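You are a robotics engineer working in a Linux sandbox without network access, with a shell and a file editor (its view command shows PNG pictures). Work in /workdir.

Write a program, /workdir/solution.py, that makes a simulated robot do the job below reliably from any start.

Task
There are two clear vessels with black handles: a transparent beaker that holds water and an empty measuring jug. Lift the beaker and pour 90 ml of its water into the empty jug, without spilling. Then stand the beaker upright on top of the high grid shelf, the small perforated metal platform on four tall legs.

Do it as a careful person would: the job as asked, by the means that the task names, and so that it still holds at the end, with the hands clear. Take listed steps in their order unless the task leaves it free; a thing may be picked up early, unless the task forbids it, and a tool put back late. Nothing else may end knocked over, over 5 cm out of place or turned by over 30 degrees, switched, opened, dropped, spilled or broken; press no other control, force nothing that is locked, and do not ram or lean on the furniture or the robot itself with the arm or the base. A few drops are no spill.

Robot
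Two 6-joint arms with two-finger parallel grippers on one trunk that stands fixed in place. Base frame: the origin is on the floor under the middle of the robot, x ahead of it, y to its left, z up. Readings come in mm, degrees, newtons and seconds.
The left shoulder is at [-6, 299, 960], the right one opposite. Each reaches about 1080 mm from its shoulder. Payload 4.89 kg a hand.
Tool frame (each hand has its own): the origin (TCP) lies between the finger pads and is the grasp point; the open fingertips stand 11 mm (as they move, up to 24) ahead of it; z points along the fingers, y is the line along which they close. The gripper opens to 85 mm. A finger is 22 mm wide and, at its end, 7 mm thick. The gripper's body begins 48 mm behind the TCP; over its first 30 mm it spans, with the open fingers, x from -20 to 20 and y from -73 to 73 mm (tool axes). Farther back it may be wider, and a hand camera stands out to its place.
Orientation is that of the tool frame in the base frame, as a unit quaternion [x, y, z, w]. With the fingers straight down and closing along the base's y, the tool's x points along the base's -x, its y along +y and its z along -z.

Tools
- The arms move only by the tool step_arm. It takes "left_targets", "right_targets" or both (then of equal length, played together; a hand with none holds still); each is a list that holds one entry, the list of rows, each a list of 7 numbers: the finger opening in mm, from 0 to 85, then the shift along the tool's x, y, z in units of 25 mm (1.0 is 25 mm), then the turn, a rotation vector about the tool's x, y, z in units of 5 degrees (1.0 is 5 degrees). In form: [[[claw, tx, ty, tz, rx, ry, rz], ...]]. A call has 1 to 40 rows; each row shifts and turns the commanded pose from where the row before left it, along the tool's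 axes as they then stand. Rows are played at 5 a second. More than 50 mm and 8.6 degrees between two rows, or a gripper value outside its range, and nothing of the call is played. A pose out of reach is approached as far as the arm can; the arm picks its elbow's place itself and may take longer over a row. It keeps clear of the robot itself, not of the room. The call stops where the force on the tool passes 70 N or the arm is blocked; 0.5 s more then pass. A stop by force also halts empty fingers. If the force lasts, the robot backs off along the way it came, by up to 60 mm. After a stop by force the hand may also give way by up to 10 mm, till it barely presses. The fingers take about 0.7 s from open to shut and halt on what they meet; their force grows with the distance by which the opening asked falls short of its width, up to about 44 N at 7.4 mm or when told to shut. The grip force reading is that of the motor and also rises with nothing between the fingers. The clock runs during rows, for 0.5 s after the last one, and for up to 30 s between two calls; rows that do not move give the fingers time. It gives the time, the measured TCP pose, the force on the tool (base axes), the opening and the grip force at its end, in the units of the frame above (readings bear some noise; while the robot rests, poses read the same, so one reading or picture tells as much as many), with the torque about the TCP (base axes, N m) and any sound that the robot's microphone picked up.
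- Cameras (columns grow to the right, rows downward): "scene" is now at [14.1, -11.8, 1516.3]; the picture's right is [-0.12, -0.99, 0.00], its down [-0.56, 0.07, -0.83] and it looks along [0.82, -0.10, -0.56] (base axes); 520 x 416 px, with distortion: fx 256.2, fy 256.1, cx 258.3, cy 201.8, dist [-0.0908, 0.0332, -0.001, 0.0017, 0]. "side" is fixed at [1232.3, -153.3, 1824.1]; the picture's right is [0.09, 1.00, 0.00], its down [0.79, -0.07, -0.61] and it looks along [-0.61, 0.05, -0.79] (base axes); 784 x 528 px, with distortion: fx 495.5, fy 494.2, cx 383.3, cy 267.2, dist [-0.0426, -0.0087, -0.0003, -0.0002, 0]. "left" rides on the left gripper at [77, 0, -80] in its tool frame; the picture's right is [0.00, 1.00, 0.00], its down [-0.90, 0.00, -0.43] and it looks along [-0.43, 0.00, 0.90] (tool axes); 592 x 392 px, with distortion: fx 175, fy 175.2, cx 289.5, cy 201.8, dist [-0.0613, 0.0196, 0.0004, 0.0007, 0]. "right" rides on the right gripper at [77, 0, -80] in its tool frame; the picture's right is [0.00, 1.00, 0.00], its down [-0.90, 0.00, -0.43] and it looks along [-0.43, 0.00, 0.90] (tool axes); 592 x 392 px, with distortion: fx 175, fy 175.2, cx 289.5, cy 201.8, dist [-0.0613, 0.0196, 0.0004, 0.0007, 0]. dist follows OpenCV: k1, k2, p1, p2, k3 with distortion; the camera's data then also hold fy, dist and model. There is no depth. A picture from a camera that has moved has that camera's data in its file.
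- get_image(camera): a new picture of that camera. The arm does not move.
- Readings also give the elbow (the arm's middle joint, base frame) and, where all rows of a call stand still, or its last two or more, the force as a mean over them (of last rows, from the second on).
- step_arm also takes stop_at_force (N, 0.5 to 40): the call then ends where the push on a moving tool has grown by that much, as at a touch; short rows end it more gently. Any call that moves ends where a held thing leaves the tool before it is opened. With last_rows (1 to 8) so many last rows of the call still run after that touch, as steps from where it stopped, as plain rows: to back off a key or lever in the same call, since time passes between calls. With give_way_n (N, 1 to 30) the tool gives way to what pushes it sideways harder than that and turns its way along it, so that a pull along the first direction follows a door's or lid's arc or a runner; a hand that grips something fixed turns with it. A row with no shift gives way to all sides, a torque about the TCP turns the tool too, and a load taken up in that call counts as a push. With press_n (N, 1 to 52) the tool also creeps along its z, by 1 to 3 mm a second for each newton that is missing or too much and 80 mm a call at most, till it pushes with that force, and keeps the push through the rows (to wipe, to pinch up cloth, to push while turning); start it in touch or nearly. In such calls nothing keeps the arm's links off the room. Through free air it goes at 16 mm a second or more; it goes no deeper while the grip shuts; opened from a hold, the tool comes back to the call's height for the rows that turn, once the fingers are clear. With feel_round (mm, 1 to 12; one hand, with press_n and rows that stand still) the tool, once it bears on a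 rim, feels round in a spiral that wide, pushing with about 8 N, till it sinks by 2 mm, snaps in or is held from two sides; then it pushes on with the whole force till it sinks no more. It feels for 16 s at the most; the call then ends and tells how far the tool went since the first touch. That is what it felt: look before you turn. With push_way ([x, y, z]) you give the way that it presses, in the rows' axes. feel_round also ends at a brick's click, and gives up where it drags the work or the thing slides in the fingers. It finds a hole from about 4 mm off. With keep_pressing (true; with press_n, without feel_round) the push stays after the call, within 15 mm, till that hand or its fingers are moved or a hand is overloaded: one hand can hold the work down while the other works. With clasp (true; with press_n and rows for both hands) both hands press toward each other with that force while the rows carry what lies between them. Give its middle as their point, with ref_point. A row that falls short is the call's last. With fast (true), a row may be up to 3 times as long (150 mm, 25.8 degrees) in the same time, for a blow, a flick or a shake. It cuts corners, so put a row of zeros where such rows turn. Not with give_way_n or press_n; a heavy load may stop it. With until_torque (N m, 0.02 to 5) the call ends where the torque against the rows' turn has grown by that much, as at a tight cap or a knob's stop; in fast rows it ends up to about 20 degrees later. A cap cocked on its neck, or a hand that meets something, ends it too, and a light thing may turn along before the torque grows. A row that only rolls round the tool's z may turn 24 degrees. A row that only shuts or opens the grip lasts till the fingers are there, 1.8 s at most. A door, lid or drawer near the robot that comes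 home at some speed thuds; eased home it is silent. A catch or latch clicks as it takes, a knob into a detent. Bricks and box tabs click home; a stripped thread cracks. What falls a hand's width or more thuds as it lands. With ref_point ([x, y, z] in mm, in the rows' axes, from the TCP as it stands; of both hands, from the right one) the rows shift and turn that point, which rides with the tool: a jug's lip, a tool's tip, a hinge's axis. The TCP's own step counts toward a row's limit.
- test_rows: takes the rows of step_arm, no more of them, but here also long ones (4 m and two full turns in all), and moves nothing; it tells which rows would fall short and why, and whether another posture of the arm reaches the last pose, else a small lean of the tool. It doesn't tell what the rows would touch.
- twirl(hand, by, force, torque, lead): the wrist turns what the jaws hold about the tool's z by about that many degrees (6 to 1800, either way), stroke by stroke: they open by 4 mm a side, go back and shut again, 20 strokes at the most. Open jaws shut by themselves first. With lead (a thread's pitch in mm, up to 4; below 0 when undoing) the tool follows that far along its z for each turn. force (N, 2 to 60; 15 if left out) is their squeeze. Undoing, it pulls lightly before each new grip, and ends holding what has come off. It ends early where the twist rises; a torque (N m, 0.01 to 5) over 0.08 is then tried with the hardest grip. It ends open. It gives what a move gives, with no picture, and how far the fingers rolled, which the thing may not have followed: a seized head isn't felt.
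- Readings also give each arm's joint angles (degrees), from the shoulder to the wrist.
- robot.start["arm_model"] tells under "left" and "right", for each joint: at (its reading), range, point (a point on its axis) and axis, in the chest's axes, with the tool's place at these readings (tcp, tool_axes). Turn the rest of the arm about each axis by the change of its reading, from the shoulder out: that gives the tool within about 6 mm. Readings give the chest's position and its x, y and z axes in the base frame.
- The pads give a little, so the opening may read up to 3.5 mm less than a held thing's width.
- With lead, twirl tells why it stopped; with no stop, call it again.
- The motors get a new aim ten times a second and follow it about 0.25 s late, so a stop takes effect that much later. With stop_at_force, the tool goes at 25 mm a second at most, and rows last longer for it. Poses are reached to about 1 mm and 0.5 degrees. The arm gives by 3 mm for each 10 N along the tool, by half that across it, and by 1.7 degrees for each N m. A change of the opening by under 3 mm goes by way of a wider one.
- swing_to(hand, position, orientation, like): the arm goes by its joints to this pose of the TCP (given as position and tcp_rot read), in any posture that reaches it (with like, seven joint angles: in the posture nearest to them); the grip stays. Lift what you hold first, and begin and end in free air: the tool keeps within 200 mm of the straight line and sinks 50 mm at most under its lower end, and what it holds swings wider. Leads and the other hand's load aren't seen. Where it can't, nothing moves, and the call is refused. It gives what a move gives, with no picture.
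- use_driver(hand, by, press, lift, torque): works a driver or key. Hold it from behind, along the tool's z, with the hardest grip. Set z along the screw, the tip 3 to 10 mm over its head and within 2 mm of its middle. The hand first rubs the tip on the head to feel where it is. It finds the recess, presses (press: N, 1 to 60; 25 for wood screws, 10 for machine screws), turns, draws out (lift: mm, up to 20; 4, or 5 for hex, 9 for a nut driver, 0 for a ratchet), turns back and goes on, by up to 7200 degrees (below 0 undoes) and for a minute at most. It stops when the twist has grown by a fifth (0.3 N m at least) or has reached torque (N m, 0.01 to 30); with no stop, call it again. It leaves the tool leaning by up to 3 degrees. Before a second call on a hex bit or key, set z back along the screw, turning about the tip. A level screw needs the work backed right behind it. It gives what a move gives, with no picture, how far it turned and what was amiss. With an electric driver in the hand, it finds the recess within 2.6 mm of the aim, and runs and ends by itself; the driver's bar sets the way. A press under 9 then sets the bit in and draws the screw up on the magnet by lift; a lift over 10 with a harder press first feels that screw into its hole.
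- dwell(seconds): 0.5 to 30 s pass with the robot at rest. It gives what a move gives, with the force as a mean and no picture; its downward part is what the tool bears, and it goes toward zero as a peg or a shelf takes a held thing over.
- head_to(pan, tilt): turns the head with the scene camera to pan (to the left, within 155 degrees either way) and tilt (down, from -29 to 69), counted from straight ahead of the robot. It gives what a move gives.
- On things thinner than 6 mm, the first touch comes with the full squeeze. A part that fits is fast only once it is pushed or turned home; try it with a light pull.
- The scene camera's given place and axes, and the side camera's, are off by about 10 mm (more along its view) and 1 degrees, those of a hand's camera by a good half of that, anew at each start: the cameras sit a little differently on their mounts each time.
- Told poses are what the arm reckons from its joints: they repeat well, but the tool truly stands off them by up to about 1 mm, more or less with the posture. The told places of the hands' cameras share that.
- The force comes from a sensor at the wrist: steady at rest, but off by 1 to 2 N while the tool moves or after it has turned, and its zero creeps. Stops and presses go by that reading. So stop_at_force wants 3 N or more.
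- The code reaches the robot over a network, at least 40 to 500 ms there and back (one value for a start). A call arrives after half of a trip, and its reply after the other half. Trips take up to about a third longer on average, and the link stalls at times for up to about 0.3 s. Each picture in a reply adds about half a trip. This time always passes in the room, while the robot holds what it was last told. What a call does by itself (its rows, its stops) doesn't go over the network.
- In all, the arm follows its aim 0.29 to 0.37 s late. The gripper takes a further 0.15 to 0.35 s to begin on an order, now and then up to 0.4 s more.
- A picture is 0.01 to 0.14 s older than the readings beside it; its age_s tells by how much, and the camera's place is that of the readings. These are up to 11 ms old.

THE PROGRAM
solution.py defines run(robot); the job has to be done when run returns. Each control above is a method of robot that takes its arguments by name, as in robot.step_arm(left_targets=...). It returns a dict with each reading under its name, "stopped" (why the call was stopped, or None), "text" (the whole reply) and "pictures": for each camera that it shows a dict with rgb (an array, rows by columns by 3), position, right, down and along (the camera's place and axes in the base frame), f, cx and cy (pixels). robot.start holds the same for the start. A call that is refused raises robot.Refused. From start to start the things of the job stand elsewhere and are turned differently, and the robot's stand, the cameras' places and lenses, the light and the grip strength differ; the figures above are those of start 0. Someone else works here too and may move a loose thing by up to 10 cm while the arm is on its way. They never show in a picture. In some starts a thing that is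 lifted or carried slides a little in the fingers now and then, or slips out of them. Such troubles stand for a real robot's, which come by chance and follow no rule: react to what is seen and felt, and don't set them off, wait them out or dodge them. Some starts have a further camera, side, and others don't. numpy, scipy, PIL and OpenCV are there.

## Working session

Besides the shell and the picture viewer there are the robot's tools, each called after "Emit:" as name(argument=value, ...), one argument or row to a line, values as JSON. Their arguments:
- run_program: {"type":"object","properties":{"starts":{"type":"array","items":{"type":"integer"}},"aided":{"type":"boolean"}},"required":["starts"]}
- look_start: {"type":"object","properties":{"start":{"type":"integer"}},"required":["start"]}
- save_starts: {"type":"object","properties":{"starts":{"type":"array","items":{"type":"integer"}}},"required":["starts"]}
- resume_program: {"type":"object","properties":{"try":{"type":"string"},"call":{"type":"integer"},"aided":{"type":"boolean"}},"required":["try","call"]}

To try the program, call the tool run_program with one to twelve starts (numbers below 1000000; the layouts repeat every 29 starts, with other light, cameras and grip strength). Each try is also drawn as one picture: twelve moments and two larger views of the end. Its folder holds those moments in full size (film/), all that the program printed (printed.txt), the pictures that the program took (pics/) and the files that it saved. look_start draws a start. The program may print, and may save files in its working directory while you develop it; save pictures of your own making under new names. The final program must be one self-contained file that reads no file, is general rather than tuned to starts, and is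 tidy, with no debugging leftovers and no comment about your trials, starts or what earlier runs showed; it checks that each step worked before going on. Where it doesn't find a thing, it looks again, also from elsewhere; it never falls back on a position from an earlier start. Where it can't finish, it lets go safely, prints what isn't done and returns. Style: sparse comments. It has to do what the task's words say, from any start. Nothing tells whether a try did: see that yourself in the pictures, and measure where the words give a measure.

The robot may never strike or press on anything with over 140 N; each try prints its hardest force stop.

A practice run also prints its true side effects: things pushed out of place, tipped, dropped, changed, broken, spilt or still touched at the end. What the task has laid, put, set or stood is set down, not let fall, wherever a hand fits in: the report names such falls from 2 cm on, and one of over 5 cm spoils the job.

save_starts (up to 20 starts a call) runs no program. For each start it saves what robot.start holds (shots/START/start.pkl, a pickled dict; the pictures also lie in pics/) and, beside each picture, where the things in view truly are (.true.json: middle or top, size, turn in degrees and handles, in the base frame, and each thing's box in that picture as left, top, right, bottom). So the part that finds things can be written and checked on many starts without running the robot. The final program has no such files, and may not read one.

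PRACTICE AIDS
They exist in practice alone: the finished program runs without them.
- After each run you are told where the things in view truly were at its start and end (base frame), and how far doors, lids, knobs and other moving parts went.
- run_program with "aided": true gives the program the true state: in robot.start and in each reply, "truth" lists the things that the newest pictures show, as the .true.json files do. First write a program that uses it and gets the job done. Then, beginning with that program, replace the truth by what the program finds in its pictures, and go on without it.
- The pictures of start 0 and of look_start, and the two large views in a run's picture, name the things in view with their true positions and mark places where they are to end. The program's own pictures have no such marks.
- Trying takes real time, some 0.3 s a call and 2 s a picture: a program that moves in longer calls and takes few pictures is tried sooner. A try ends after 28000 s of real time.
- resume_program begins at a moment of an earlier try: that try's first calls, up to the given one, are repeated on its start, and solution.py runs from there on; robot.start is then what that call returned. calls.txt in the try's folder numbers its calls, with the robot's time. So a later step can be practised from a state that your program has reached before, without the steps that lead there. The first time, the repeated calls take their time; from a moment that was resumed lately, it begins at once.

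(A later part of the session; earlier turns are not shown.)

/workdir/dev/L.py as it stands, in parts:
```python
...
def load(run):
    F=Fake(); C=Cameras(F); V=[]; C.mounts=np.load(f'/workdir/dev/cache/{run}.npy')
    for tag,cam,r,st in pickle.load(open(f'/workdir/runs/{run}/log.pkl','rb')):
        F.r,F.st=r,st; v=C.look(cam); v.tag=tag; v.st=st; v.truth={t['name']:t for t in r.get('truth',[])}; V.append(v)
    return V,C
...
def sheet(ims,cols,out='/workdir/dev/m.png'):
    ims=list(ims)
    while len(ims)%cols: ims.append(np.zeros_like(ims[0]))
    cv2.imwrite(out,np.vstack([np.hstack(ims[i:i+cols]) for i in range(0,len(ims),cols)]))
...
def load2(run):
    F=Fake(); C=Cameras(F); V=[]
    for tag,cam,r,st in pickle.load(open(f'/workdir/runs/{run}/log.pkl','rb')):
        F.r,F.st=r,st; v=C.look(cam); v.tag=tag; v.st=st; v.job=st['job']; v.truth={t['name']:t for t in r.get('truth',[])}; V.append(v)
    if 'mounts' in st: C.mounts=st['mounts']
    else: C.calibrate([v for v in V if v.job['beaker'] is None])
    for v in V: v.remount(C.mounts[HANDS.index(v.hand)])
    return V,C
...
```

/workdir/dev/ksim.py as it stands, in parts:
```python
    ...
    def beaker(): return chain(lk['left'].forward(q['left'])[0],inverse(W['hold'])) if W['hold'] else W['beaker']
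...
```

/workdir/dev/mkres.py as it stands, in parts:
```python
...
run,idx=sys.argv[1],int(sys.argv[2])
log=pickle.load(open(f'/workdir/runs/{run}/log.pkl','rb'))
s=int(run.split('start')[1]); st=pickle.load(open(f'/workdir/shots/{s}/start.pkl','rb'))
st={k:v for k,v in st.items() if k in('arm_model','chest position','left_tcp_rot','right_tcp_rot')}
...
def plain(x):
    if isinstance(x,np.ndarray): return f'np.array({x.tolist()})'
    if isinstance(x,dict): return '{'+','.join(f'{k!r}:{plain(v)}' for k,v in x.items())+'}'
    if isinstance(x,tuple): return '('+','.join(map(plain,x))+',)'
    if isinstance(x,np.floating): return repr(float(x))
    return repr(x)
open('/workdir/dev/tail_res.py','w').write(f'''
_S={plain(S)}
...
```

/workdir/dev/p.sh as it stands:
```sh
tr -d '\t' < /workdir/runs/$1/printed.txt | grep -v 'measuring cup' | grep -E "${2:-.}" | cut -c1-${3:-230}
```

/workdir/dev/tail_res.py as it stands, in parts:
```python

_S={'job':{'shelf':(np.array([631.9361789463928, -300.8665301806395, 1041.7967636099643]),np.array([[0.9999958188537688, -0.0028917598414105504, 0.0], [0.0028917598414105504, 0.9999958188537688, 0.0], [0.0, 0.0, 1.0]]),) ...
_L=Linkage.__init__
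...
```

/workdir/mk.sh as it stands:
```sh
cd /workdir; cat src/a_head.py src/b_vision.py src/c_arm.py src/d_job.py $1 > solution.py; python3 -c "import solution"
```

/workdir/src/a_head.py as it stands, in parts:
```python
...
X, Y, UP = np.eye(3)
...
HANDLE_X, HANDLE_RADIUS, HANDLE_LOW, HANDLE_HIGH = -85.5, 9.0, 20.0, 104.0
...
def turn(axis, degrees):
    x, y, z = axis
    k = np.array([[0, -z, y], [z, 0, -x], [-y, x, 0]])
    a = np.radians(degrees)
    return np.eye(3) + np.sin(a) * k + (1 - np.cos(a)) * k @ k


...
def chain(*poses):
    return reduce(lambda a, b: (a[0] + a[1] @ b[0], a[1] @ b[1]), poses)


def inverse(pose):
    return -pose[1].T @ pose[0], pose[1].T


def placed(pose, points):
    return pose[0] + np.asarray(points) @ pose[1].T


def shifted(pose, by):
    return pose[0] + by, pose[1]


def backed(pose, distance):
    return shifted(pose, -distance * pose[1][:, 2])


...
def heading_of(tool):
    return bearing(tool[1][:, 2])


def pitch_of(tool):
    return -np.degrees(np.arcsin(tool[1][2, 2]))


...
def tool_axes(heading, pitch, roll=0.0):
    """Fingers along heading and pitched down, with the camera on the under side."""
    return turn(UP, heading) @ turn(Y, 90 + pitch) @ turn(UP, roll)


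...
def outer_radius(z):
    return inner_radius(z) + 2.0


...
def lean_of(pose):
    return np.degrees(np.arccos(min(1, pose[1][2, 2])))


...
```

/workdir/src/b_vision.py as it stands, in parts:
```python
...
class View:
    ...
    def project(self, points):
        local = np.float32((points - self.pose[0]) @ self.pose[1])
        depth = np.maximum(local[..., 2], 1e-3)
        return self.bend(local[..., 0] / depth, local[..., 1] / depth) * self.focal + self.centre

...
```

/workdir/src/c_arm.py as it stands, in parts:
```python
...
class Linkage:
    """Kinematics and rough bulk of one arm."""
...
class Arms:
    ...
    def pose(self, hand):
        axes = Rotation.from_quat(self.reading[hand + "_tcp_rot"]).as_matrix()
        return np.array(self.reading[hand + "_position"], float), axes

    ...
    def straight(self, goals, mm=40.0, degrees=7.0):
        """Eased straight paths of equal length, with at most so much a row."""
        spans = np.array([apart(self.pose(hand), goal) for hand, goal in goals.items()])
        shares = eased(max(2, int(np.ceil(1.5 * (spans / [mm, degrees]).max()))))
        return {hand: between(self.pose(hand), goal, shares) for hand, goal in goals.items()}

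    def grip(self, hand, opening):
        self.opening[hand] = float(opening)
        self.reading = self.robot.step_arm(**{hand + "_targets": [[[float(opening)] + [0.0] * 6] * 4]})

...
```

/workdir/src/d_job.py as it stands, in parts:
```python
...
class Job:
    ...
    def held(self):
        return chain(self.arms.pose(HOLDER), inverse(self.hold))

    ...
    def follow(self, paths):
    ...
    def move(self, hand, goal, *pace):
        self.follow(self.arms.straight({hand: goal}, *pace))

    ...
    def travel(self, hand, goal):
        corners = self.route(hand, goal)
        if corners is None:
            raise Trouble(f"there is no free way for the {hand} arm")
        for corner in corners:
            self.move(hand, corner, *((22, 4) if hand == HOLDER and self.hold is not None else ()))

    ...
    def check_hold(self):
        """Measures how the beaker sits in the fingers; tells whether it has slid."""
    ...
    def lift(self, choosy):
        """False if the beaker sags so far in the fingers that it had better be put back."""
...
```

```bash
cd /workdir && sh dev/p.sh 013_start4 . 250 | grep -v support
```

```text
96s #0 __init__[, <<run_path>.run.<locals>.Spy object at 0x7fab419bde80>] -> None
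96s #1 find_held[] -> <[910.4 -34.5 953.2] yaw -97.0 lean 43.1> ERR [ 1.1 -0.9 -1. ] yaw -96.0 tilt 43 red 0.23 tcp [-13.8  -0.4  75.3] psi 37 pitch -1.3 moved [0.20, 0.23] w 17.6
104s #2 find_held[] -> <[ 873.2  -80.6 1032.6] yaw -41.3 lean 30.3> ERR [ 1.8 -0.3 -0.9] yaw -40.0 tilt 30 red 0.18 tcp [-13.9  -0.4  75.1] psi 32 pitch -6.5 moved [9.08, 7.19] w 17.6
113s #3 find_held[] -> <[943.  -91.4 933.7] yaw -45.2 lean 24.5> ERR [ 2.6 -0.5 -0.1] yaw -44.0 tilt 24 red 0.20 tcp [-14.6  -0.8  75. ] psi 32 pitch -5.9 moved [1.64, 0.58] w 17.6
121s #3 follow[[[9.54, 0.84]], [0.40, 0.70, 1.00]] -> stopped in row 24 (left hand): the force on the tool changed
121s #4 find_held[] -> <[942.4 -92.4 906.7] yaw -45.1 lean 24.3> ERR [ 2.8 -1.4 -0. ] yaw -44.0 tilt 24 red 0.20 tcp [-14.6  -0.5  74.9] psi 32 pitch -6.0 moved [0.22, 0.22] w 17.6
134s #4 follow[[[5.91, 1.13]], [-1.70, 1.50, 10.10]] -> None
143s #4 let_go[] -> None
#4 MOVED transparent beaker [954.0, -87.0, 961.0] -44.0 -> [942.0, -79.0, 946.0] -34.0
153s #8 find_vessels[4v, [937.9 -91.4 955.7], [200, 200, 90], 0.10] -> [<[952.9 -85.8 890. ] yaw -34.7 lean 0.0>]
153s #8 look_closely[, left, [937.9 -91.4 890.7], -40.23] -> [<[952.8 -85.7 890.1] yaw -34.7 lean 0.0>, 4v] ERR [ 1.   0.1 -0.9] yaw -34.0 tilt 0 [0.18, 0.19, 0.18, 0.19]
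172s #11 approach[, <[-87.2  -3.3  68.3] yaw -117.0 lean 132.0>] -> True
178s #12 find_held[] -> <[947.  -84.1 950.4] yaw -35.5 lean 0.4> ERR [ 0.5 -0.2 -0.5] yaw -34.0 tilt 0 red 0.33 tcp [-2.6 -0.1 68.1] psi 63 pitch 41.8 moved [1.11, 0.53] w 17.6
183s #13 find_held[] -> <[ 926.4  -71.8 1000.7] yaw -35.6 lean 0.1> ERR [ 0.5  0.1 -0.4] yaw -35.0 tilt 0 red 0.34 tcp [-2.6 -0.4 68.4] psi 64 pitch 41.7 moved [0.49, 0.06] w 17.6
190s #14 find_held[] -> <[ 827.   -18.8 1079. ] yaw -35.8 lean 2.6> ERR [ 0.6 -0.9  0.3] yaw -35.0 tilt 2 red 0.33 tcp [-3.2  0.3 67.5] psi 63 pitch 39.3 moved [2.55, 2.46] w 17.6
201s #15 find_held[] -> <[ 698.8  455.5 1093. ] yaw -84.4 lean 0.2> ERR [-0.3 -0.4 -0. ] yaw -83.0 tilt 1 red 0.26 tcp [-3.5 -0.1 67.9] psi 63 pitch 39.5 moved [0.63, 0.19] w 17.6
218s #19 find_vessels[4v, [714.9 281.  924.6], [200, 200, 90], 0.10] -> [<[716.  282.7 857.7] yaw -155.9 lean 0.0>]
218s #19 look_closely[, right, [714.9 281.  859.6], 56.93] -> [<[716.1 282.7 857.6] yaw -156.0 lean 0.0>, 4v] ERR [ 0.   2.6 -2.4] yaw -156.0 tilt 0 [0.16, 0.15, 0.24, 0.27]
222s #20 set_up[] -> [-84.36, 0.18]
226s #21 find_held[] -> <[ 705.4  399.3 1006.7] yaw -84.1 lean 19.8> ERR [-0.1 -0.1 -0.5] yaw -83.0 tilt 20 red 0.26 tcp [-3.6 -0.4 68.1] psi 64 pitch 39.5 moved [0.26, 0.22] w 17.6
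232s #22 find_held[] -> <[699.2 425.8 999. ] yaw -85.0 lean 48.8> ERR [ 0.6 -0.1  0.3] yaw -83.0 tilt 49 red 0.26 tcp [-4.6 -0.7 68.1] psi 64 pitch 35.9 moved [4.34, 3.60] w 17.6
232s #23 waterline[read_jug] -> peak 0.19 437.9ml
232s #23 read_jug[, 0.18, 0.00] -> True poured 0.0 lip 47
237s #24 find_held[] -> <[ 702.   425.3 1003.6] yaw -84.3 lean 51.6> ERR [-0.4 -0.2  0.1] yaw -82.0 tilt 52 red 0.26 tcp [-4.6 -0.5 68.3] psi 64 pitch 35.8 moved [0.37, 0.15] w 17.6
251s #24 dose[, -84.36, 165.00, 55] -> 109.26
251s #25 find_held[] -> <[ 701.9  425.2 1004.5] yaw -84.4 lean 53.0> ERR [-0.3 -0.3 -0.9] yaw -82.0 tilt 53 red 0.26 tcp [-4.6 -0.2 68.4] psi 64 pitch 35.9 moved [0.31, 0.06] w 17.6
251s #26 waterline[read_jug] -> peak 0.64 38.1ml
251s #26 read_jug[, 0.18, 40.74] -> True poured 39.2 lip 43
256s #27 find_held[] -> <[ 701.9  424.5 1010.1] yaw -84.5 lean 57.3> ERR [ 0.  -0.1 -0.1] yaw -82.0 tilt 57 red 0.28 tcp [-4.6 -0.5 68.2] psi 64 pitch 35.9 moved [0.46, 0.10] w 17.6
269s #27 dose[, -84.36, 109.26, 35.81] -> 73.77
269s #28 find_held[] -> <[ 702.5  425.9 1010.8] yaw -84.2 lean 57.7> ERR [-0.9  0.   0.4] yaw -82.0 tilt 58 red 0.27 tcp [-4.2 -0.4 68.1] psi 64 pitch 36.0 moved [0.53, 0.16] w 17.6
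269s #29 waterline[read_jug] -> peak 0.69 73.4ml
269s #29 read_jug[, 0.18, 76.23] -> True poured 73.4 lip 38
274s #30 find_held[] -> <[ 702.6  424.7 1015.9] yaw -84.1 lean 61.8> ERR [-0.5  0.1  0.5] yaw -82.0 tilt 62 red 0.28 tcp [-4.3 -0.7 67.8] psi 64 pitch 36.0 moved [0.90, 0.19] w 17.6
287s #30 dose[, -84.36, 73.77, 17.57] -> 56.33
287s #31 find_held[] -> <[ 701.6  425.9 1013.4] yaw -84.6 lean 60.2> ERR [-0.2  0.3  0.1] yaw -82.0 tilt 60 red 0.27 tcp [-4.4 -0.5 68.4] psi 64 pitch 35.9 moved [0.49, 0.18] w 17.6
287s #32 waterline[read_jug] -> peak 0.69 88.2ml
287s #32 read_jug[, 0.18, 93.67] -> True poured 89.3 lip 35
305s #35 find_shelf[3v, [ 631.9 -300.9 1041.8], [200, 200, 40]] -> <[ 630.5 -300.5 1043.8] yaw 0.4 lean 0.0>
309s #36 find_held[] -> <[ 708.8  325.2 1065.4] yaw -84.3 lean 4.0> ERR [ 0.2 -0.4 -0.4] yaw -83.0 tilt 4 red 0.32 tcp [-5.7 -0.7 69.5] psi 64 pitch 31.7 moved [5.64, 4.13] w 17.6
321s #37 find_held[] -> <[ 595.9 -249.3 1136.1] yaw -120.8 lean 1.9> ERR [ 0.2 -0.4 -0.8] yaw -119.0 tilt 2 red 0.28 tcp [-6.7 -0.5 69.7] psi 64 pitch 29.5 moved [2.58, 2.24] w 17.6
328s #38 find_held[] -> <[ 629.7 -299.6 1067.8] yaw -120.6 lean 0.4> ERR [-0.1  0.4 -0.2] yaw -119.0 tilt 1 red 0.27 tcp [-6.2 -0.7 70.1] psi 64 pitch 29.4 moved [0.53, 0.14] w 17.6
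336s #38 follow[[[8.67, 0.23]], [0.00, 0.00, 0.60]] -> stopped in row 25 (left hand): the force on the tool changed
336s #39 find_held[] -> <[ 630.1 -301.  1040.6] yaw -120.5 lean 0.3> ERR [ 0.3 -0.4 -0.5] yaw -119.0 tilt 0 red 0.26 tcp [-6.6 -0.6 70. ] psi 64 pitch 29.5 moved [0.24, 0.11] w 17.6
345s #39 let_go[] -> None
354s #43 find_vessels[4v, [ 630.5 -300.5 1108.8], [200, 200, 90], 0.10] -> [<[ 629.9 -300.1 1041. ] yaw -119.7 lean 0.0>]
354s #43 look_closely[, left, [ 630.5 -300.5 1043.8], -61.63] -> [<[ 629.9 -300.1 1041. ] yaw -119.7 lean 0.0>, 4v] ERR [-0.2  0.3  0. ] yaw -119.0 tilt 0 [0.17, 0.14, 0.23, 0.27]
The jug holds about 89 ml.
89.33207495397298 True True
```

View /workdir/runs/013_start4/film.png

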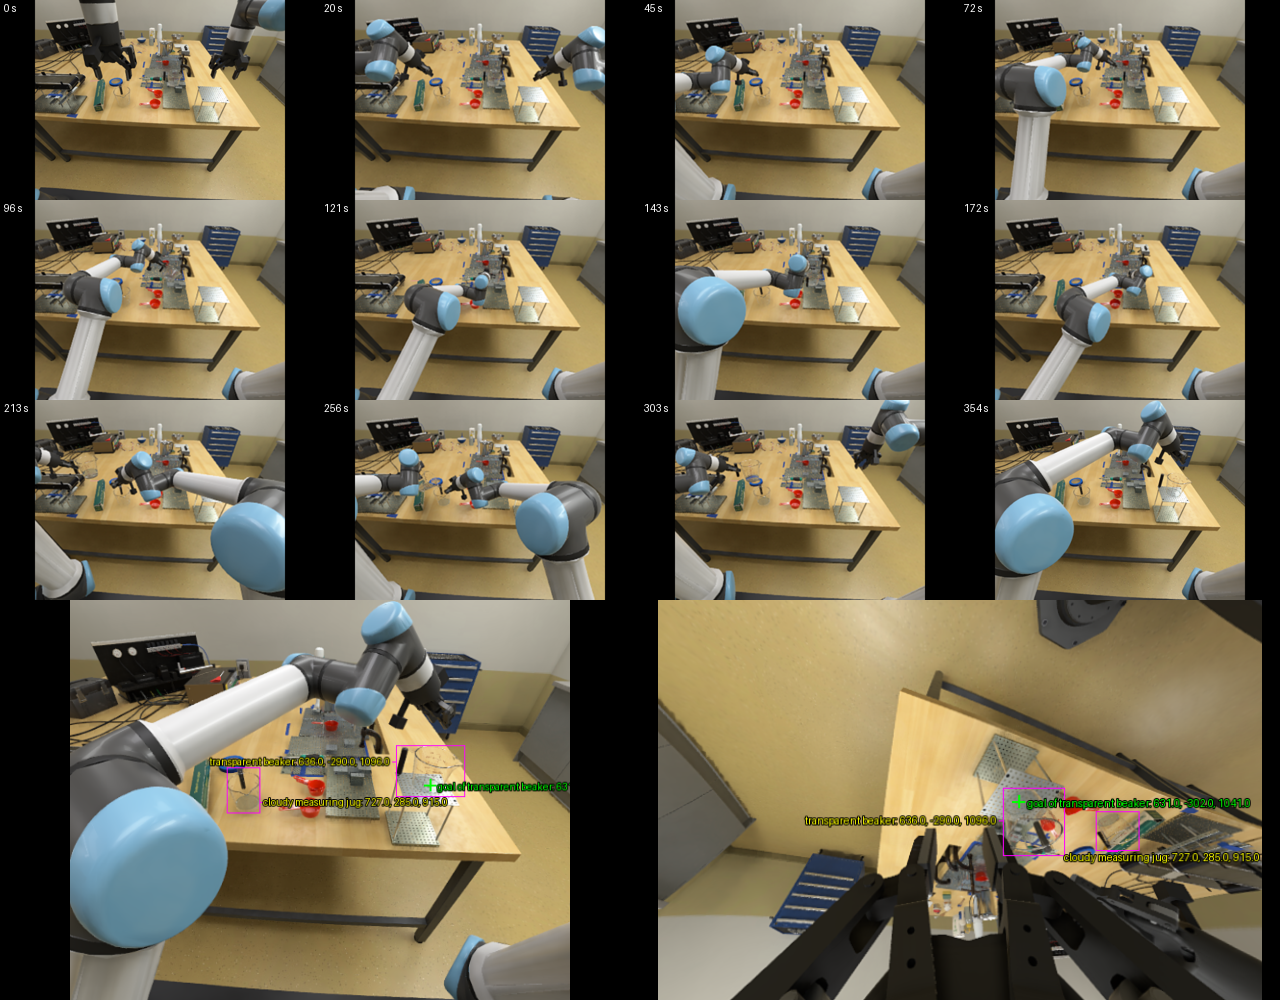

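```bash
cd /workdir && printf 'def run(robot):\n    robot.dwell(seconds=0.5)\n' > solution.py
```

```text
(no output)
```

Emit:
resume_program(
  try="012_start4",
  call=47,
  aided=true,
)

```text
start 4: the program ran to its end; ended at 97 s after 1 calls; force stops 0; side effects: beaker tipped; spilled 8 ml or g; beaker is still touched; something was spilt; picture: runs/014_start4/film.png
truly, at the start (base frame, mm): transparent beaker middle [943.0, -81.0, 946.0], turned -113.0 degrees; cloudy measuring jug middle [727.0, 285.0, 915.0], turned -156.0 degrees; high grid shelf top [631.0, -302.0, 1041.0], turned 0.0 degrees
truly, at the end (base frame, mm): transparent beaker middle [934.0, -52.0, 1001.0], turned -96.0 degrees; cloudy measuring jug middle [727.0, 285.0, 915.0], turned -156.0 degrees; high grid shelf top [631.0, -302.0, 1041.0], turned 0.0 degrees; screwdriver middle [958.0, 125.0, 928.0], turned 0.0 degrees; measuring cup middle [828.0, 63.0, 882.0], turned 63.0 degrees; measuring cup middle [821.0, 58.0, 875.0], turned 63.0 degrees; upright clamp handle middle [1181.0, -193.0, 1062.0], slid to 0.0 (shut 0.0, open -43.0); upright clamp screw middle [1182.0, -182.0, 986.0], turned to 7.3 degrees (shut 0.0, open 3700.0); measuring cup middle [691.0, 83.0, 877.0], turned 103.0 degrees; upright clamp pad middle [1182.0, -182.0, 882.0], slid to 0.1 (shut -58.0, open 42.0); upright clamp middle [1182.0, -221.0, 872.0], turned 1.0 degrees; batter dispenser middle [1399.0, -24.0, 1037.0], turned -63.0 degrees
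truly, parts that move: upright clamp handle slides from 0 (shut) to -43 (open) mm: 0 at the start, 0 to 0 on the way, 0 at the end; upright clamp screw turns from 0 (shut) to 3700 (open) degrees: 7.3 at the start, 7.3 to 7.3 on the way, 7.3 at the end; upright clamp pad slides from -58 (shut) to 42 (open) mm: 0.1 at the start, 0.1 to 0.1 on the way, 0.1 at the end
```

```bash
cd /workdir && sh mk.sh dev/tail.py; for r in runs/009* runs/01[012]*; do r=$(basename $r); [ -f runs/$r/printed.txt ] && echo "$r $(sh dev/p.sh $r find_held 300 | sed -E 's/^([0-9]+)s.*tcp \[ *([-0-9.]+) +([-0-9.]+) +([-0-9.]+) *\] psi ([0-9]+) pitch ([-0-9.]+) moved \[([0-9.]+), ([0-9.]+).*/\1 \2 \4 \5 \6 \7 \8/' | awk 'NR==1||$6>3||$7>1.8{printf "[#%d x%.0f z%.0f psi%s p%.0f] ",NR,$2,$3,$4,$5}')"; done; ls runs/013_start4/pics | head -30
```

```text
009_start10 [#1 x-4 z68 psi63 p42] 
009_start13 [#1 x-4 z67 psi63 p42] 
009_start15 [#1 x-5 z67 psi64 p37] [#6 x-6 z67 psi64 p33] [#12 x-8 z69 psi63 p23] 
009_start18 [#1 x-5 z69 psi64 p42] 
009_start2 [#1 x-5 z69 psi63 p42] [#4 x-5 z69 psi63 p39] 
009_start21 [#1 x-5 z68 psi63 p42] 
009_start24 [#1 x-4 z68 psi63 p42] 
009_start3 [#1 x-5 z67 psi64 p42] [#5 x-7 z67 psi63 p35] 
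010_start13 [#1 x-5 z68 psi63 p41] [#11 x-6 z70 psi63 p37] 
010_start16 [#1 x-4 z68 psi63 p42] [#3 x-5 z69 psi63 p40] [#4 x-6 z69 psi63 p38] [#7 x-7 z69 psi63 p35] [#9 x-10 z70 psi64 p30] [#14 x-13 z71 psi62 p16] 
010_start2 [#1 x-5 z69 psi63 p42] [#2 x-10 z75 psi56 p11] [#4 x-10 z76 psi57 p7] [#8 x-9 z78 psi60 p6] [#12 x-9 z77 psi61 p2] 
010_start24 [#1 x-4 z67 psi63 p42] 
010_start3 [#1 x-4 z68 psi64 p42] [#5 x-4 z68 psi63 p39] [#12 x-5 z70 psi63 p36] 
010_start8 [#1 x-3 z86 psi66 p38] [#7 x-7 z87 psi65 p34] [#12 x-6 z88 psi64 p29] 
011_start15 [#1 x-4 z68 psi63 p42] [#3 x-9 z76 psi58 p12] 
011_start16 [#1 x-5 z68 psi63 p42] [#4 x-6 z69 psi62 p35] 
011_start19 [#1 x-4 z69 psi64 p42] [#2 x-10 z78 psi54 p11] [#3 x-10 z78 psi53 p8] [#4 x-11 z77 psi52 p6] [#10 x-11 z77 psi50 p2] [#11 x-12 z77 psi49 p-3] [#13 x-11 z78 psi48 p-5] 
011_start2 [#1 x-5 z68 psi63 p39] [#8 x-7 z69 psi64 p35] [#10 x-9 z70 psi63 p26] 
011_start4 [#1 x-5 z68 psi63 p42] [#3 x-5 z69 psi63 p39] [#10 x-5 z69 psi64 p37] [#11 x-6 z70 psi63 p34] 
011_start8 [#1 x-4 z69 psi63 p42] [#11 x-6 z71 psi64 p37] 
012_start12 [#1 x-4 z69 psi64 p41] 
012_start14 [#1 x-4 z69 psi64 p41] [#4 x-4 z68 psi63 p39] [#5 x-4 z69 psi63 p35] [#13 x-6 z70 psi64 p32] 
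012_start15 [#1 x-5 z68 psi63 p37] [#6 x-6 z67 psi64 p34] [#13 x-7 z68 psi63 p32] [#14 x-7 z69 psi63 p28] 
012_start4 [#1 x-5 z69 psi63 p41] [#2 x-14 z76 psi37 p-1] [#3 x-15 z74 psi32 p-5] [#4 x-20 z71 psi33 p-13] 
012_start6 [#1 x-4 z68 psi63 p42] 
012_start9 [#1 x-5 z68 psi63 p42] 
060_left.json
060_left.png
061_left.json
061_left.png
064_left.json
064_left.png
067_left.json
067_left.png
070_left.json
070_left.png
079_left.json
079_left.png
081_left.json
081_left.png
084_left.json
084_left.png
086_left.json
086_left.png
089_left.json
089_left.png
091_left.json
091_left.png
093_left.json
093_left.png
098_left.json
098_left.png
101_left.json
101_left.png
103_left.json
103_left.png
```

```bash
cd /workdir/dev && cat > clr.py <<'EOF'
from L import *
def finger(op):
    y=op/2-5.7; z=np.sqrt(57.5**2-y*y); a=np.arctan2(z,y)-np.arctan2(44,37)
    J=np.array([13.2+y,60.9+z-138.4]); F=J+[18,-6.5]; D=np.array([30.6,54.9-138.4])+31.7*np.array([np.cos(a-.119),np.sin(a-.119)])
    prof=[(op/2+8,J[1]+44.5,11),(op/2+8,J[1]+26,11),(op/2+14,J[1]+12,13.5),(F[0]+3,F[1]+5,13.5),(F[0]+6,F[1],13.5),(D[0]+7,D[1]+3,13.5),(D[0]+7,D[1]-5,13.5),(40,-90,37),(38,-140,37)]
    P=np.vstack([np.linspace(a,b,8) for a,b in zip(prof,prof[1:])])
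    return np.vstack([np.c_[s*P[:,2],t*P[:,0],P[:,1]] for s in(-1,0,1) for t in(-1,1)])
def gap(tool,op):
    p=placed(tool,finger(op)); r=np.hypot(p[:,0],p[:,1])-outer_radius(np.minimum(p[:,2],110))
    return np.where(p[:,2]>110,np.hypot(np.maximum(r,0),p[:,2]-110),r).min()
for z in (65,75,82):
  for pitch in (37,42,50):
    print(z,pitch,[(psi,[round(min(gap(backed((np.array([HANDLE_X,0,z]),tool_axes(psi,pitch)),5+b),op) for b in range(0,100,5))) for op in(34,18)]) for psi in (63,70,75,80,85,90,95)])
EOF
python3 clr.py; cd ..; for r in 012_start4 010_start2 011_start15 011_start19 010_start8; do echo $r; sh dev/p.sh $r 'approach\[' 20; sed -n 28,50p runs/$r/calls.txt | awk '{printf "%s:%s:%s ",$1,$2,substr($4,1,1)}'; echo; done
```

```text
65 37 [(63, [4, 11]), (70, [1, 6]), (75, [-2, 3]), (80, [-6, -1]), (85, [-10, -5]), (90, [-14, -10]), (95, [-18, -15])]
65 42 [(63, [4, 9]), (70, [-1, 4]), (75, [-4, 1]), (80, [-8, -3]), (85, [-12, -8]), (90, [-16, -13]), (95, [-21, -17])]
65 50 [(63, [1, 5]), (70, [-4, 1]), (75, [-8, -3]), (80, [-11, -7]), (85, [-16, -11]), (90, [-20, -14]), (95, [-23, -17])]
75 37 [(63, [2, 9]), (70, [0, 5]), (75, [-4, 2]), (80, [-7, -2]), (85, [-11, -6]), (90, [-15, -10]), (95, [-19, -13])]
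75 42 [(63, [3, 7]), (70, [-2, 3]), (75, [-6, 0]), (80, [-9, -4]), (85, [-13, -8]), (90, [-16, -11]), (95, [-19, -14])]
75 50 [(63, [0, 4]), (70, [-5, 0]), (75, [-9, -3]), (80, [-12, -6]), (85, [-15, -8]), (90, [-18, -10]), (95, [-20, -14])]
82 37 [(63, [2, 8]), (70, [-1, 4]), (75, [-5, 1]), (80, [-8, -2]), (85, [-11, -5]), (90, [-14, -7]), (95, [-17, -10])]
82 42 [(63, [2, 6]), (70, [-2, 2]), (75, [-6, -1]), (80, [-9, -3]), (85, [-11, -5]), (90, [-13, -7]), (95, [-16, -10])]
82 50 [(63, [0, 3]), (70, [-5, 0]), (75, [-7, -2]), (80, [-9, -4]), (85, [-11, -5]), (90, [-14, -7]), (95, [-17, -10])]
012_start4
84s #23 approach[, <
28:55.1:s 29:55.2:g 30:57.5:s 31:57.6:g 32:60.3:s 33:60.4:g 34:62.5:s 35:62.6:g 36:72.4:s 37:72.5:g 38:76.0:s 39:76.1:g 40:79.2:s 41:79.3:g 42:84.1:s 43:86.1:s 44:89.7:s 45:89.8:g 46:95.6:s 47:95.7:g 48:104.8:s 49:104.9:g 50:116.8:s 
010_start2
85s #23 approach[, <
28:56.4:s 29:56.5:g 30:59.0:s 31:59.2:g 32:61.8:s 33:62.0:g 34:64.2:s 35:64.4:g 36:72.8:s 37:72.9:g 38:76.3:s 39:76.5:g 40:79.6:s 41:79.8:g 42:84.9:s 43:87.4:s 44:91.1:s 45:91.2:g 46:96.4:s 47:96.8:g 48:103.7:s 49:104.1:g 50:115.1:s 
011_start15
88s #23 approach[, <
28:57.6:s 29:57.9:g 30:60.3:s 31:60.5:g 32:63.1:s 33:63.3:g 34:65.5:s 35:65.7:g 36:75.3:s 37:75.5:g 38:78.9:s 39:79.2:g 40:82.4:s 41:82.6:g 42:87.8:s 43:89.8:s 44:93.5:s 45:93.7:g 46:99.4:s 47:99.7:g 48:106.2:s 49:106.4:g 50:112.9:s 
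011_start19
85s #23 approach[, <
28:53.8:s 29:54.0:g 30:56.5:s 31:56.7:g 32:59.6:s 33:59.8:g 34:62.0:s 35:62.2:g 36:72.6:s 37:72.8:g 38:76.4:s 39:76.6:g 40:79.7:s 41:80.0:g 42:85.2:s 43:87.3:s 44:91.0:s 45:91.2:g 46:96.9:s 47:97.1:g 48:105.2:s 49:105.5:g 50:116.6:s 
010_start8
96s #23 approach[, <
28:62.8:s 29:63.2:g 30:66.0:s 31:66.5:g 32:69.5:s 33:70.0:g 34:72.5:s 35:73.1:g 36:82.0:s 37:82.6:g 38:86.2:s 39:86.7:g 40:90.0:s 41:90.5:g 42:95.6:s 43:97.9:s 44:101.7:s 45:102.2:g 46:108.2:s 47:108.7:g 48:115.1:s 49:115.6:g 50:127.2:s 
```

View /workdir/runs/013_start4/pics/098_left.png

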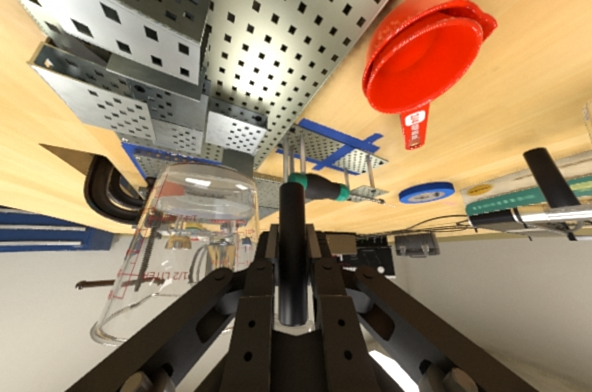

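```bash
cd /workdir/dev && cat > mkgr.py <<'EOF'
# grasp comparison harness: python3 mkgr.py Z PSI PITCH BACK
import sys,pickle,numpy as np
def plain(x):
    if isinstance(x,np.ndarray): return f'np.array({x.tolist()})'
    if isinstance(x,dict): return '{'+','.join(f'{k!r}:{plain(v)}' for k,v in x.items())+'}'
    if isinstance(x,tuple): return '('+','.join(map(plain,x))+',)'
    if isinstance(x,np.floating): return repr(float(x))
    return repr(x)
A=[]
for run in '012_start4 010_start2 011_start15 011_start19 010_start8'.split():
    log=pickle.load(open(f'/workdir/runs/{run}/log.pkl','rb'))
    s=int(run.split('start')[1]); st=pickle.load(open(f'/workdir/shots/{s}/start.pkl','rb'))
    st={k:v for k,v in st.items() if k in('arm_model','chest position','left_tcp_rot','right_tcp_rot')}
    A.append(dict(job=log[23][3]['job'],mounts=log[23][3]['mounts'],start=st,t=log[19][3]['t']))
open('/workdir/dev/tail_res.py','w').write(f'''
_A={plain(tuple(A))}
def run(robot):
    np.set_printoptions(precision=1,suppress=True)
    S=min(_A,key=lambda a:abs(a['t']+.2-robot.start['t'])); L0=Linkage.__init__
    Linkage.__init__=lambda s,start,hand:L0(s,S['start'],hand)
    j=Job(robot); j.__dict__.update(S['job']); j.hold=None; j.cameras.mounts=S['mounts']; j.table=866.
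    z,psi,pitch,back={[float(x) for x in sys.argv[1:5]]}
    if j.beaker[0][1]<-160: pitch=min(pitch,37)
    g=backed((np.array([HANDLE_X,0,z]),tool_axes(psi,pitch)),back); P=chain(j.beaker,g)
    j.travel(HOLDER,shifted(backed(P,150),30*UP)); j.move(HOLDER,shifted(backed(P,50),-max(0,z-65)*UP),15)
    print(j.arms.follow(j.arms.straight({{HOLDER:P}},5),stop_at_force=6))
    j.arms.grip(HOLDER,0); j.grasp=j.hold=chain(inverse(j.beaker),j.arms.pose(HOLDER))
    ch=j.check_hold
    def c():
        r=ch(); h=j.hold; print(turn(UP,-heading_of(h))@(h[0]-HANDLE_X*X),round(heading_of(h)),round(pitch_of(h)),'lean',round(lean_of(j.held())),end=' | '); return r
    j.check_hold=c
    j.lift(False); j.check_hold()
''')
EOF
python3 mkgr.py 65 63 42 5; cd ..; sh mk.sh dev/tail_res.py
```

```text
(no output)
```

Emit:
resume_program(
  try="012_start4",
  call=35,
  aided=true,
)

```text
start 4: the program crashed; ended at 82 s after 7 calls; force stops 0; side effects: beaker tipped; spilled 88 ml or g; something was spilt; picture: runs/015_start4/film.png
truly, at the start (base frame, mm): transparent beaker middle [943.0, -81.0, 946.0], turned -113.0 degrees; cloudy measuring jug middle [727.0, 285.0, 915.0], turned -156.0 degrees; high grid shelf top [631.0, -302.0, 1041.0], turned 0.0 degrees
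truly, at the end (base frame, mm): transparent beaker middle [900.0, 8.0, 927.0], turned -153.0 degrees; cloudy measuring jug middle [727.0, 285.0, 915.0], turned -156.0 degrees; high grid shelf top [631.0, -302.0, 1041.0], turned 0.0 degrees; screwdriver middle [958.0, 125.0, 928.0], turned 0.0 degrees; measuring cup middle [812.0, 74.0, 882.0], turned 59.0 degrees; measuring cup middle [806.0, 68.0, 875.0], turned 58.0 degrees; upright clamp handle middle [1181.0, -193.0, 1062.0], slid to 0.0 (shut 0.0, open -43.0); upright clamp screw middle [1182.0, -182.0, 986.0], turned to 7.3 degrees (shut 0.0, open 3700.0); measuring cup middle [691.0, 83.0, 877.0], turned 103.0 degrees; upright clamp pad middle [1182.0, -182.0, 882.0], slid to 0.1 (shut -58.0, open 42.0); upright clamp middle [1182.0, -221.0, 872.0], turned 1.0 degrees; batter dispenser middle [1399.0, -24.0, 1037.0], turned -63.0 degrees
truly, parts that move: wax paper box lid turns from 0 (shut) to 130 (open) degrees: 18.6 at the start, 18.6 to 18.6 on the way, 18.6 at the end; upright clamp handle slides from 0 (shut) to -43 (open) mm: 0 at the start, 0 to 0 on the way, 0 at the end; upright clamp screw turns from 0 (shut) to 3700 (open) degrees: 7.3 at the start, 7.3 to 7.3 on the way, 7.3 at the end; upright clamp pad slides from -58 (shut) to 42 (open) mm: 0.1 at the start, 0.1 to 0.1 on the way, 0.1 at the end
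None
[-4.2 -0.7 68.3] 63 42 lean 1 | Traceback (most recent call last):
  File "<frozen runpy>", line 203, in _run_module_as_main
  File "<frozen runpy>", line 88, in _run_code
  File "solution.py", line 1183, in run
    j.lift(False); j.check_hold()
    ~~~~~~^^^^^^^
  File "solution.py", line 917, in lift
    self.move(HOLDER, shifted(start, around(back, inward, up)), 8 + back / 20)
    ~~~~~~~~~^^^^^^^^^^^^^^^^^^^^^^^^^^^^^^^^^^^^^^^^^^^^^^^^^^^^^^^^^^^^^^^^^
  File "solution.py", line 689, in move
    self.follow(self.arms.straight({hand: goal}, *pace))
    ~~~~~~~~~~~^^^^^^^^^^^^^^^^^^^^^^^^^^^^^^^^^^^^^^^^^
  File "solution.py", line 680, in follow
    self.check_fingers()
    ~~~~~~~~~~~~~~~~~~^^
  File "solution.py", line 676, in check_fingers
    raise Dropped("The beaker slipped out of the fingers.")
<run_path>.Dropped: The beaker slipped out of the fingers.
```

```bash
cd /workdir; tail -8 runs/015_start4/calls.txt; ls runs/015_start4 runs/015_start4/film
```

```text
35 62.6 s get_image
36 64.8 s step_arm
37 68.6 s step_arm
38 72.8 s step_arm
39 74.8 s step_arm
40 78.1 s step_arm
41 78.2 s get_image
42 82.4 s step_arm
runs/015_start4:
calls.txt
film
film.png
pics
printed.txt
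solution.py

runs/015_start4/film:
00_0s.png
01_6s.png
02_13s.png
03_20s.png
04_30s.png
05_38s.png
06_55s.png
07_60s.png
08_69s.png
09_75s.png
10_82s.png
11_82s.png
```

View /workdir/runs/015_start4/film.png

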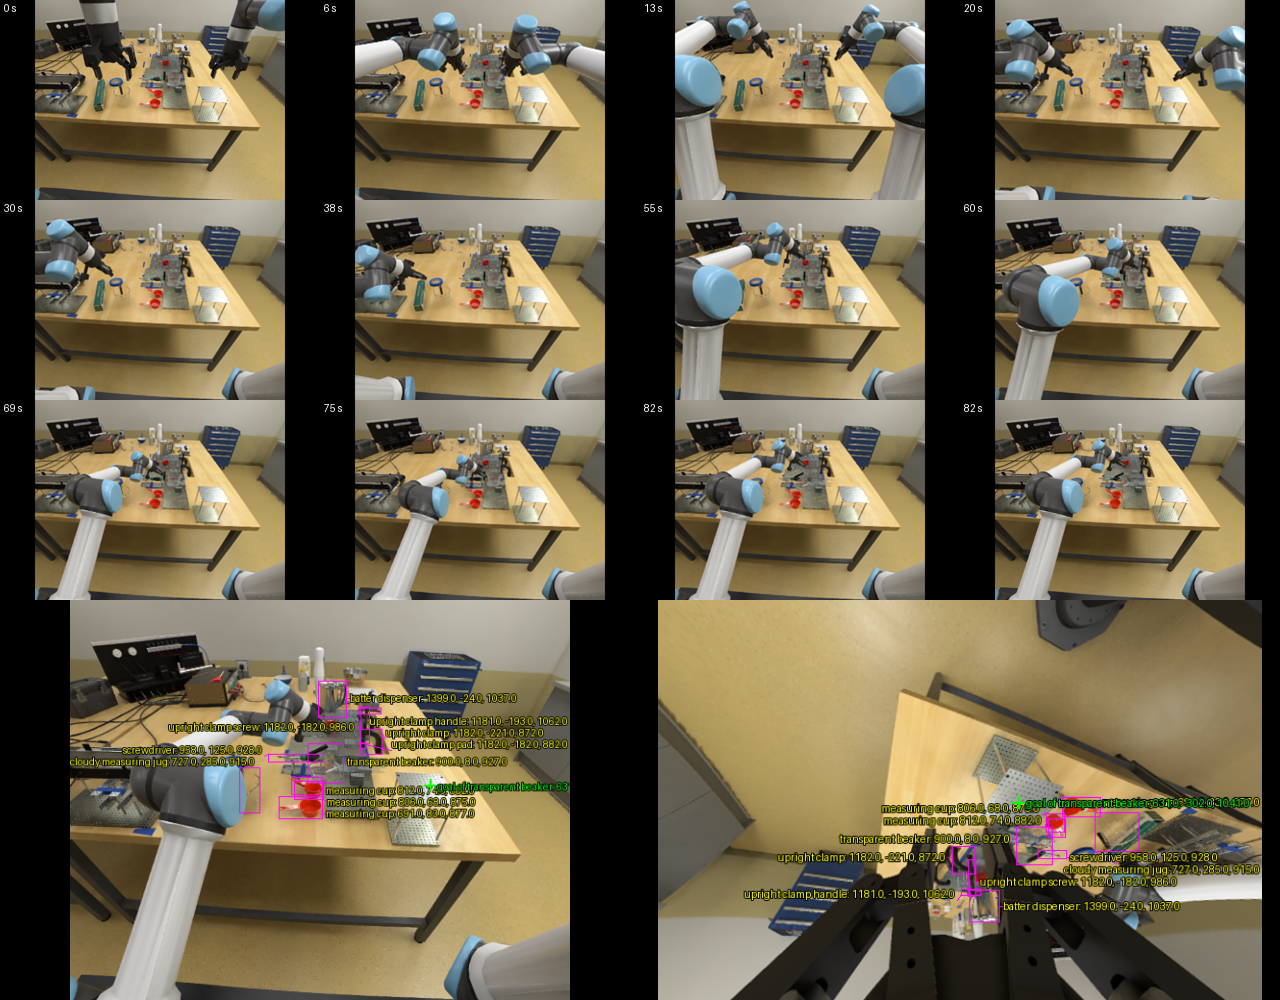

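```bash
cd /workdir/dev && cat > t20.py <<'EOF'
from L import *
V,C=load2('012_start4'); V2,_=load2('013_start4')
ims=[]
for v,p in [(V[i],V[23].job['beaker']) for i in (21,22)]+[(V2[i],V2[11].job['beaker']) for i in (5,10)]+[(V2[i],V2[22].job['jug']) for i in (19,)]+[(V2[3],chain(V2[3].tool,inverse(V2[3].job['hold'])))]:
    P=np.array([[x,0,z] for x in (-95,-85.5,-76,-55) for z in (80,90,100,110)])
    c=v.project(placed(p,[-70,0,90])); h=v.focal[0]*50/np.linalg.norm(placed(p,[-70,0,90])-v.pose[0]); k=200/h
    M=np.float32([[-k,0,200+k*c[0]],[0,-k,200+k*c[1]]]); im=cv2.warpAffine(np.ascontiguousarray(v.rgb[...,::-1]),M,(400,400),flags=cv2.INTER_CUBIC)
    for q in v.project(placed(p,P)): cv2.circle(im,tuple(int(x) for x in M@np.r_[q,1]),1,(0,255,0),-1)
    cv2.putText(im,str(placed(inverse(p),v.pose[0]).round()),(3,13),0,.45,(0,255,255),1); ims.append(im)
sheet(ims,3)
EOF
python3 t20.py
```

```text
(no output)
```

View /workdir/dev/m.png

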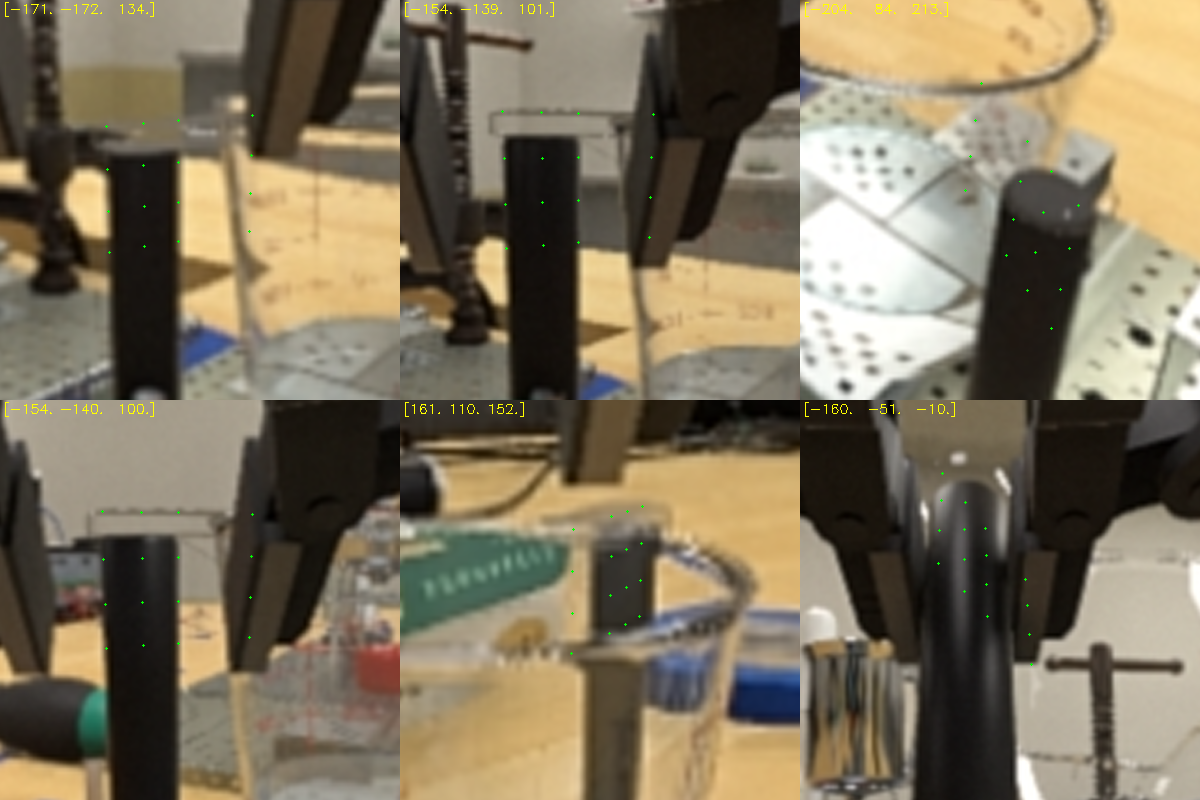

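```bash
cd /workdir/dev && sed -i '/^for z in/,$d' clr.py && cat >> clr.py <<'EOF'
if __name__=='__main__':
 for pitch in (25,32,42):
  for back in (5,-3,-10):
    print(pitch,back,[(psi,[round(min(gap(backed((np.array([HANDLE_X,0,79]),tool_axes(psi,pitch)),back+b),op) for b in range(0,100,5))) for op in(30,18)]) for psi in (40,45,50,55,60,65,70)])
EOF
python3 clr.py; python3 mkgr.py 80 63 35 0; cd ..; sh mk.sh dev/tail_res.py
```

```text
25 5 [(40, [2, 5]), (45, [1, 5]), (50, [1, 6]), (55, [2, 7]), (60, [2, 8]), (65, [4, 9]), (70, [5, 9])]
25 -3 [(40, [-4, 0]), (45, [-3, 1]), (50, [-2, 2]), (55, [-1, 4]), (60, [1, 6]), (65, [3, 7]), (70, [0, 4])]
25 -10 [(40, [-8, -4]), (45, [-7, -2]), (50, [-5, 0]), (55, [-3, 3]), (60, [0, 5]), (65, [-1, 3]), (70, [-4, 0])]
32 5 [(40, [2, 5]), (45, [1, 5]), (50, [2, 6]), (55, [2, 7]), (60, [3, 8]), (65, [4, 9]), (70, [2, 6])]
32 -3 [(40, [-3, 1]), (45, [-3, 2]), (50, [-2, 3]), (55, [-1, 5]), (60, [1, 7]), (65, [1, 5]), (70, [-2, 2])]
32 -10 [(40, [-7, -3]), (45, [-6, -1]), (50, [-4, 1]), (55, [-2, 4]), (60, [0, 4]), (65, [-3, 1]), (70, [-6, -1])]
42 5 [(40, [3, 6]), (45, [2, 6]), (50, [2, 7]), (55, [3, 8]), (60, [3, 9]), (65, [2, 6]), (70, [-1, 3])]
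42 -3 [(40, [-1, 2]), (45, [-1, 3]), (50, [0, 4]), (55, [1, 6]), (60, [1, 5]), (65, [-2, 2]), (70, [-5, -1])]
42 -10 [(40, [-5, -1]), (45, [-4, 1]), (50, [-3, 3]), (55, [-1, 4]), (60, [-2, 1]), (65, [-5, -1]), (70, [-8, -4])]
```

Emit:
resume_program(
  try="012_start4",
  call=35,
  aided=true,
)

```text
start 4: the program ran to its end; ended at 94 s after 11 calls; force stops 0; side effects: beaker is still touched; picture: runs/016_start4/film.png
truly, at the start (base frame, mm): transparent beaker middle [943.0, -81.0, 946.0], turned -113.0 degrees; cloudy measuring jug middle [727.0, 285.0, 915.0], turned -156.0 degrees; high grid shelf top [631.0, -302.0, 1041.0], turned 0.0 degrees
truly, at the end (base frame, mm): transparent beaker middle [819.0, -7.0, 1124.0], turned -114.0 degrees; cloudy measuring jug middle [727.0, 285.0, 915.0], turned -156.0 degrees; high grid shelf top [631.0, -302.0, 1041.0], turned 0.0 degrees; screwdriver middle [958.0, 125.0, 928.0], turned 0.0 degrees; measuring cup middle [828.0, 63.0, 882.0], turned 63.0 degrees; measuring cup middle [821.0, 58.0, 875.0], turned 63.0 degrees; measuring cup middle [691.0, 83.0, 877.0], turned 103.0 degrees; upright clamp handle middle [1181.0, -193.0, 1062.0], slid to 0.0 (shut 0.0, open -43.0); upright clamp screw middle [1182.0, -182.0, 986.0], turned to 7.3 degrees (shut 0.0, open 3700.0)
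truly, parts that move: upright clamp handle slides from 0 (shut) to -43 (open) mm: 0 at the start, 0 to 0 on the way, 0 at the end; upright clamp screw turns from 0 (shut) to 3700 (open) degrees: 7.3 at the start, 7.3 to 7.3 on the way, 7.3 at the end; upright clamp pad slides from -58 (shut) to 42 (open) mm: 0.1 at the start, 0.1 to 0.1 on the way, 0.1 at the end; wax paper box lid turns from 0 (shut) to 130 (open) degrees: 18.6 at the start, 18.6 to 18.6 on the way, 18.6 at the end
None
[-0.9 -0.6 89.1] 64 30 lean 5 | [-1.2 -0.3 88.4] 64 30 lean 5 | [-1.  -0.6 88. ] 64 30 lean 5 | [-0.9 -0.8 88.2] 64 30 lean 5 |
```

Emit:
resume_program(
  try="011_start15",
  call=35,
)

```text
start 15: the program ran to its end; ended at 100 s after 12 calls; force stops 0; side effects: beaker is still touched; picture: runs/017_start15/film.png
truly, at the start (base frame, mm): transparent beaker middle [943.0, -181.0, 946.0], turned -113.0 degrees; cloudy measuring jug middle [679.0, 159.0, 915.0], turned -3.0 degrees; high grid shelf top [631.0, -402.0, 1041.0], turned 0.0 degrees
truly, at the end (base frame, mm): transparent beaker middle [826.0, -101.0, 1148.0], turned -115.0 degrees; cloudy measuring jug middle [679.0, 159.0, 915.0], turned -3.0 degrees; high grid shelf top [631.0, -402.0, 1041.0], turned 0.0 degrees; screwdriver middle [958.0, 25.0, 928.0], turned 0.0 degrees; measuring cup middle [828.0, -37.0, 882.0], turned 63.0 degrees; measuring cup middle [821.0, -42.0, 875.0], turned 63.0 degrees; measuring cup middle [691.0, -17.0, 877.0], turned 103.0 degrees; upright clamp handle middle [1181.0, -293.0, 1062.0], slid to 0.0 (shut 0.0, open -43.0)
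truly, parts that move: wax paper box lid turns from 0 (shut) to 130 (open) degrees: 18.6 at the start, 18.6 to 18.6 on the way, 18.6 at the end; upright clamp handle slides from 0 (shut) to -43 (open) mm: 0 at the start, 0 to 0 on the way, 0 at the end; upright clamp screw turns from 0 (shut) to 3700 (open) degrees: 7.3 at the start, 7.3 to 7.3 on the way, 7.3 at the end; upright clamp pad slides from -58 (shut) to 42 (open) mm: 0.1 at the start, 0.1 to 0.1 on the way, 0.1 at the end
None
[-1.3 -0.3 81.1] 63 35 lean 0 | [-1.6 -0.4 80.8] 63 35 lean 0 | [-3.8 -0.1 85. ] 65 19 lean 15 | [-3.2 -0.2 84.5] 65 19 lean 0 |
```

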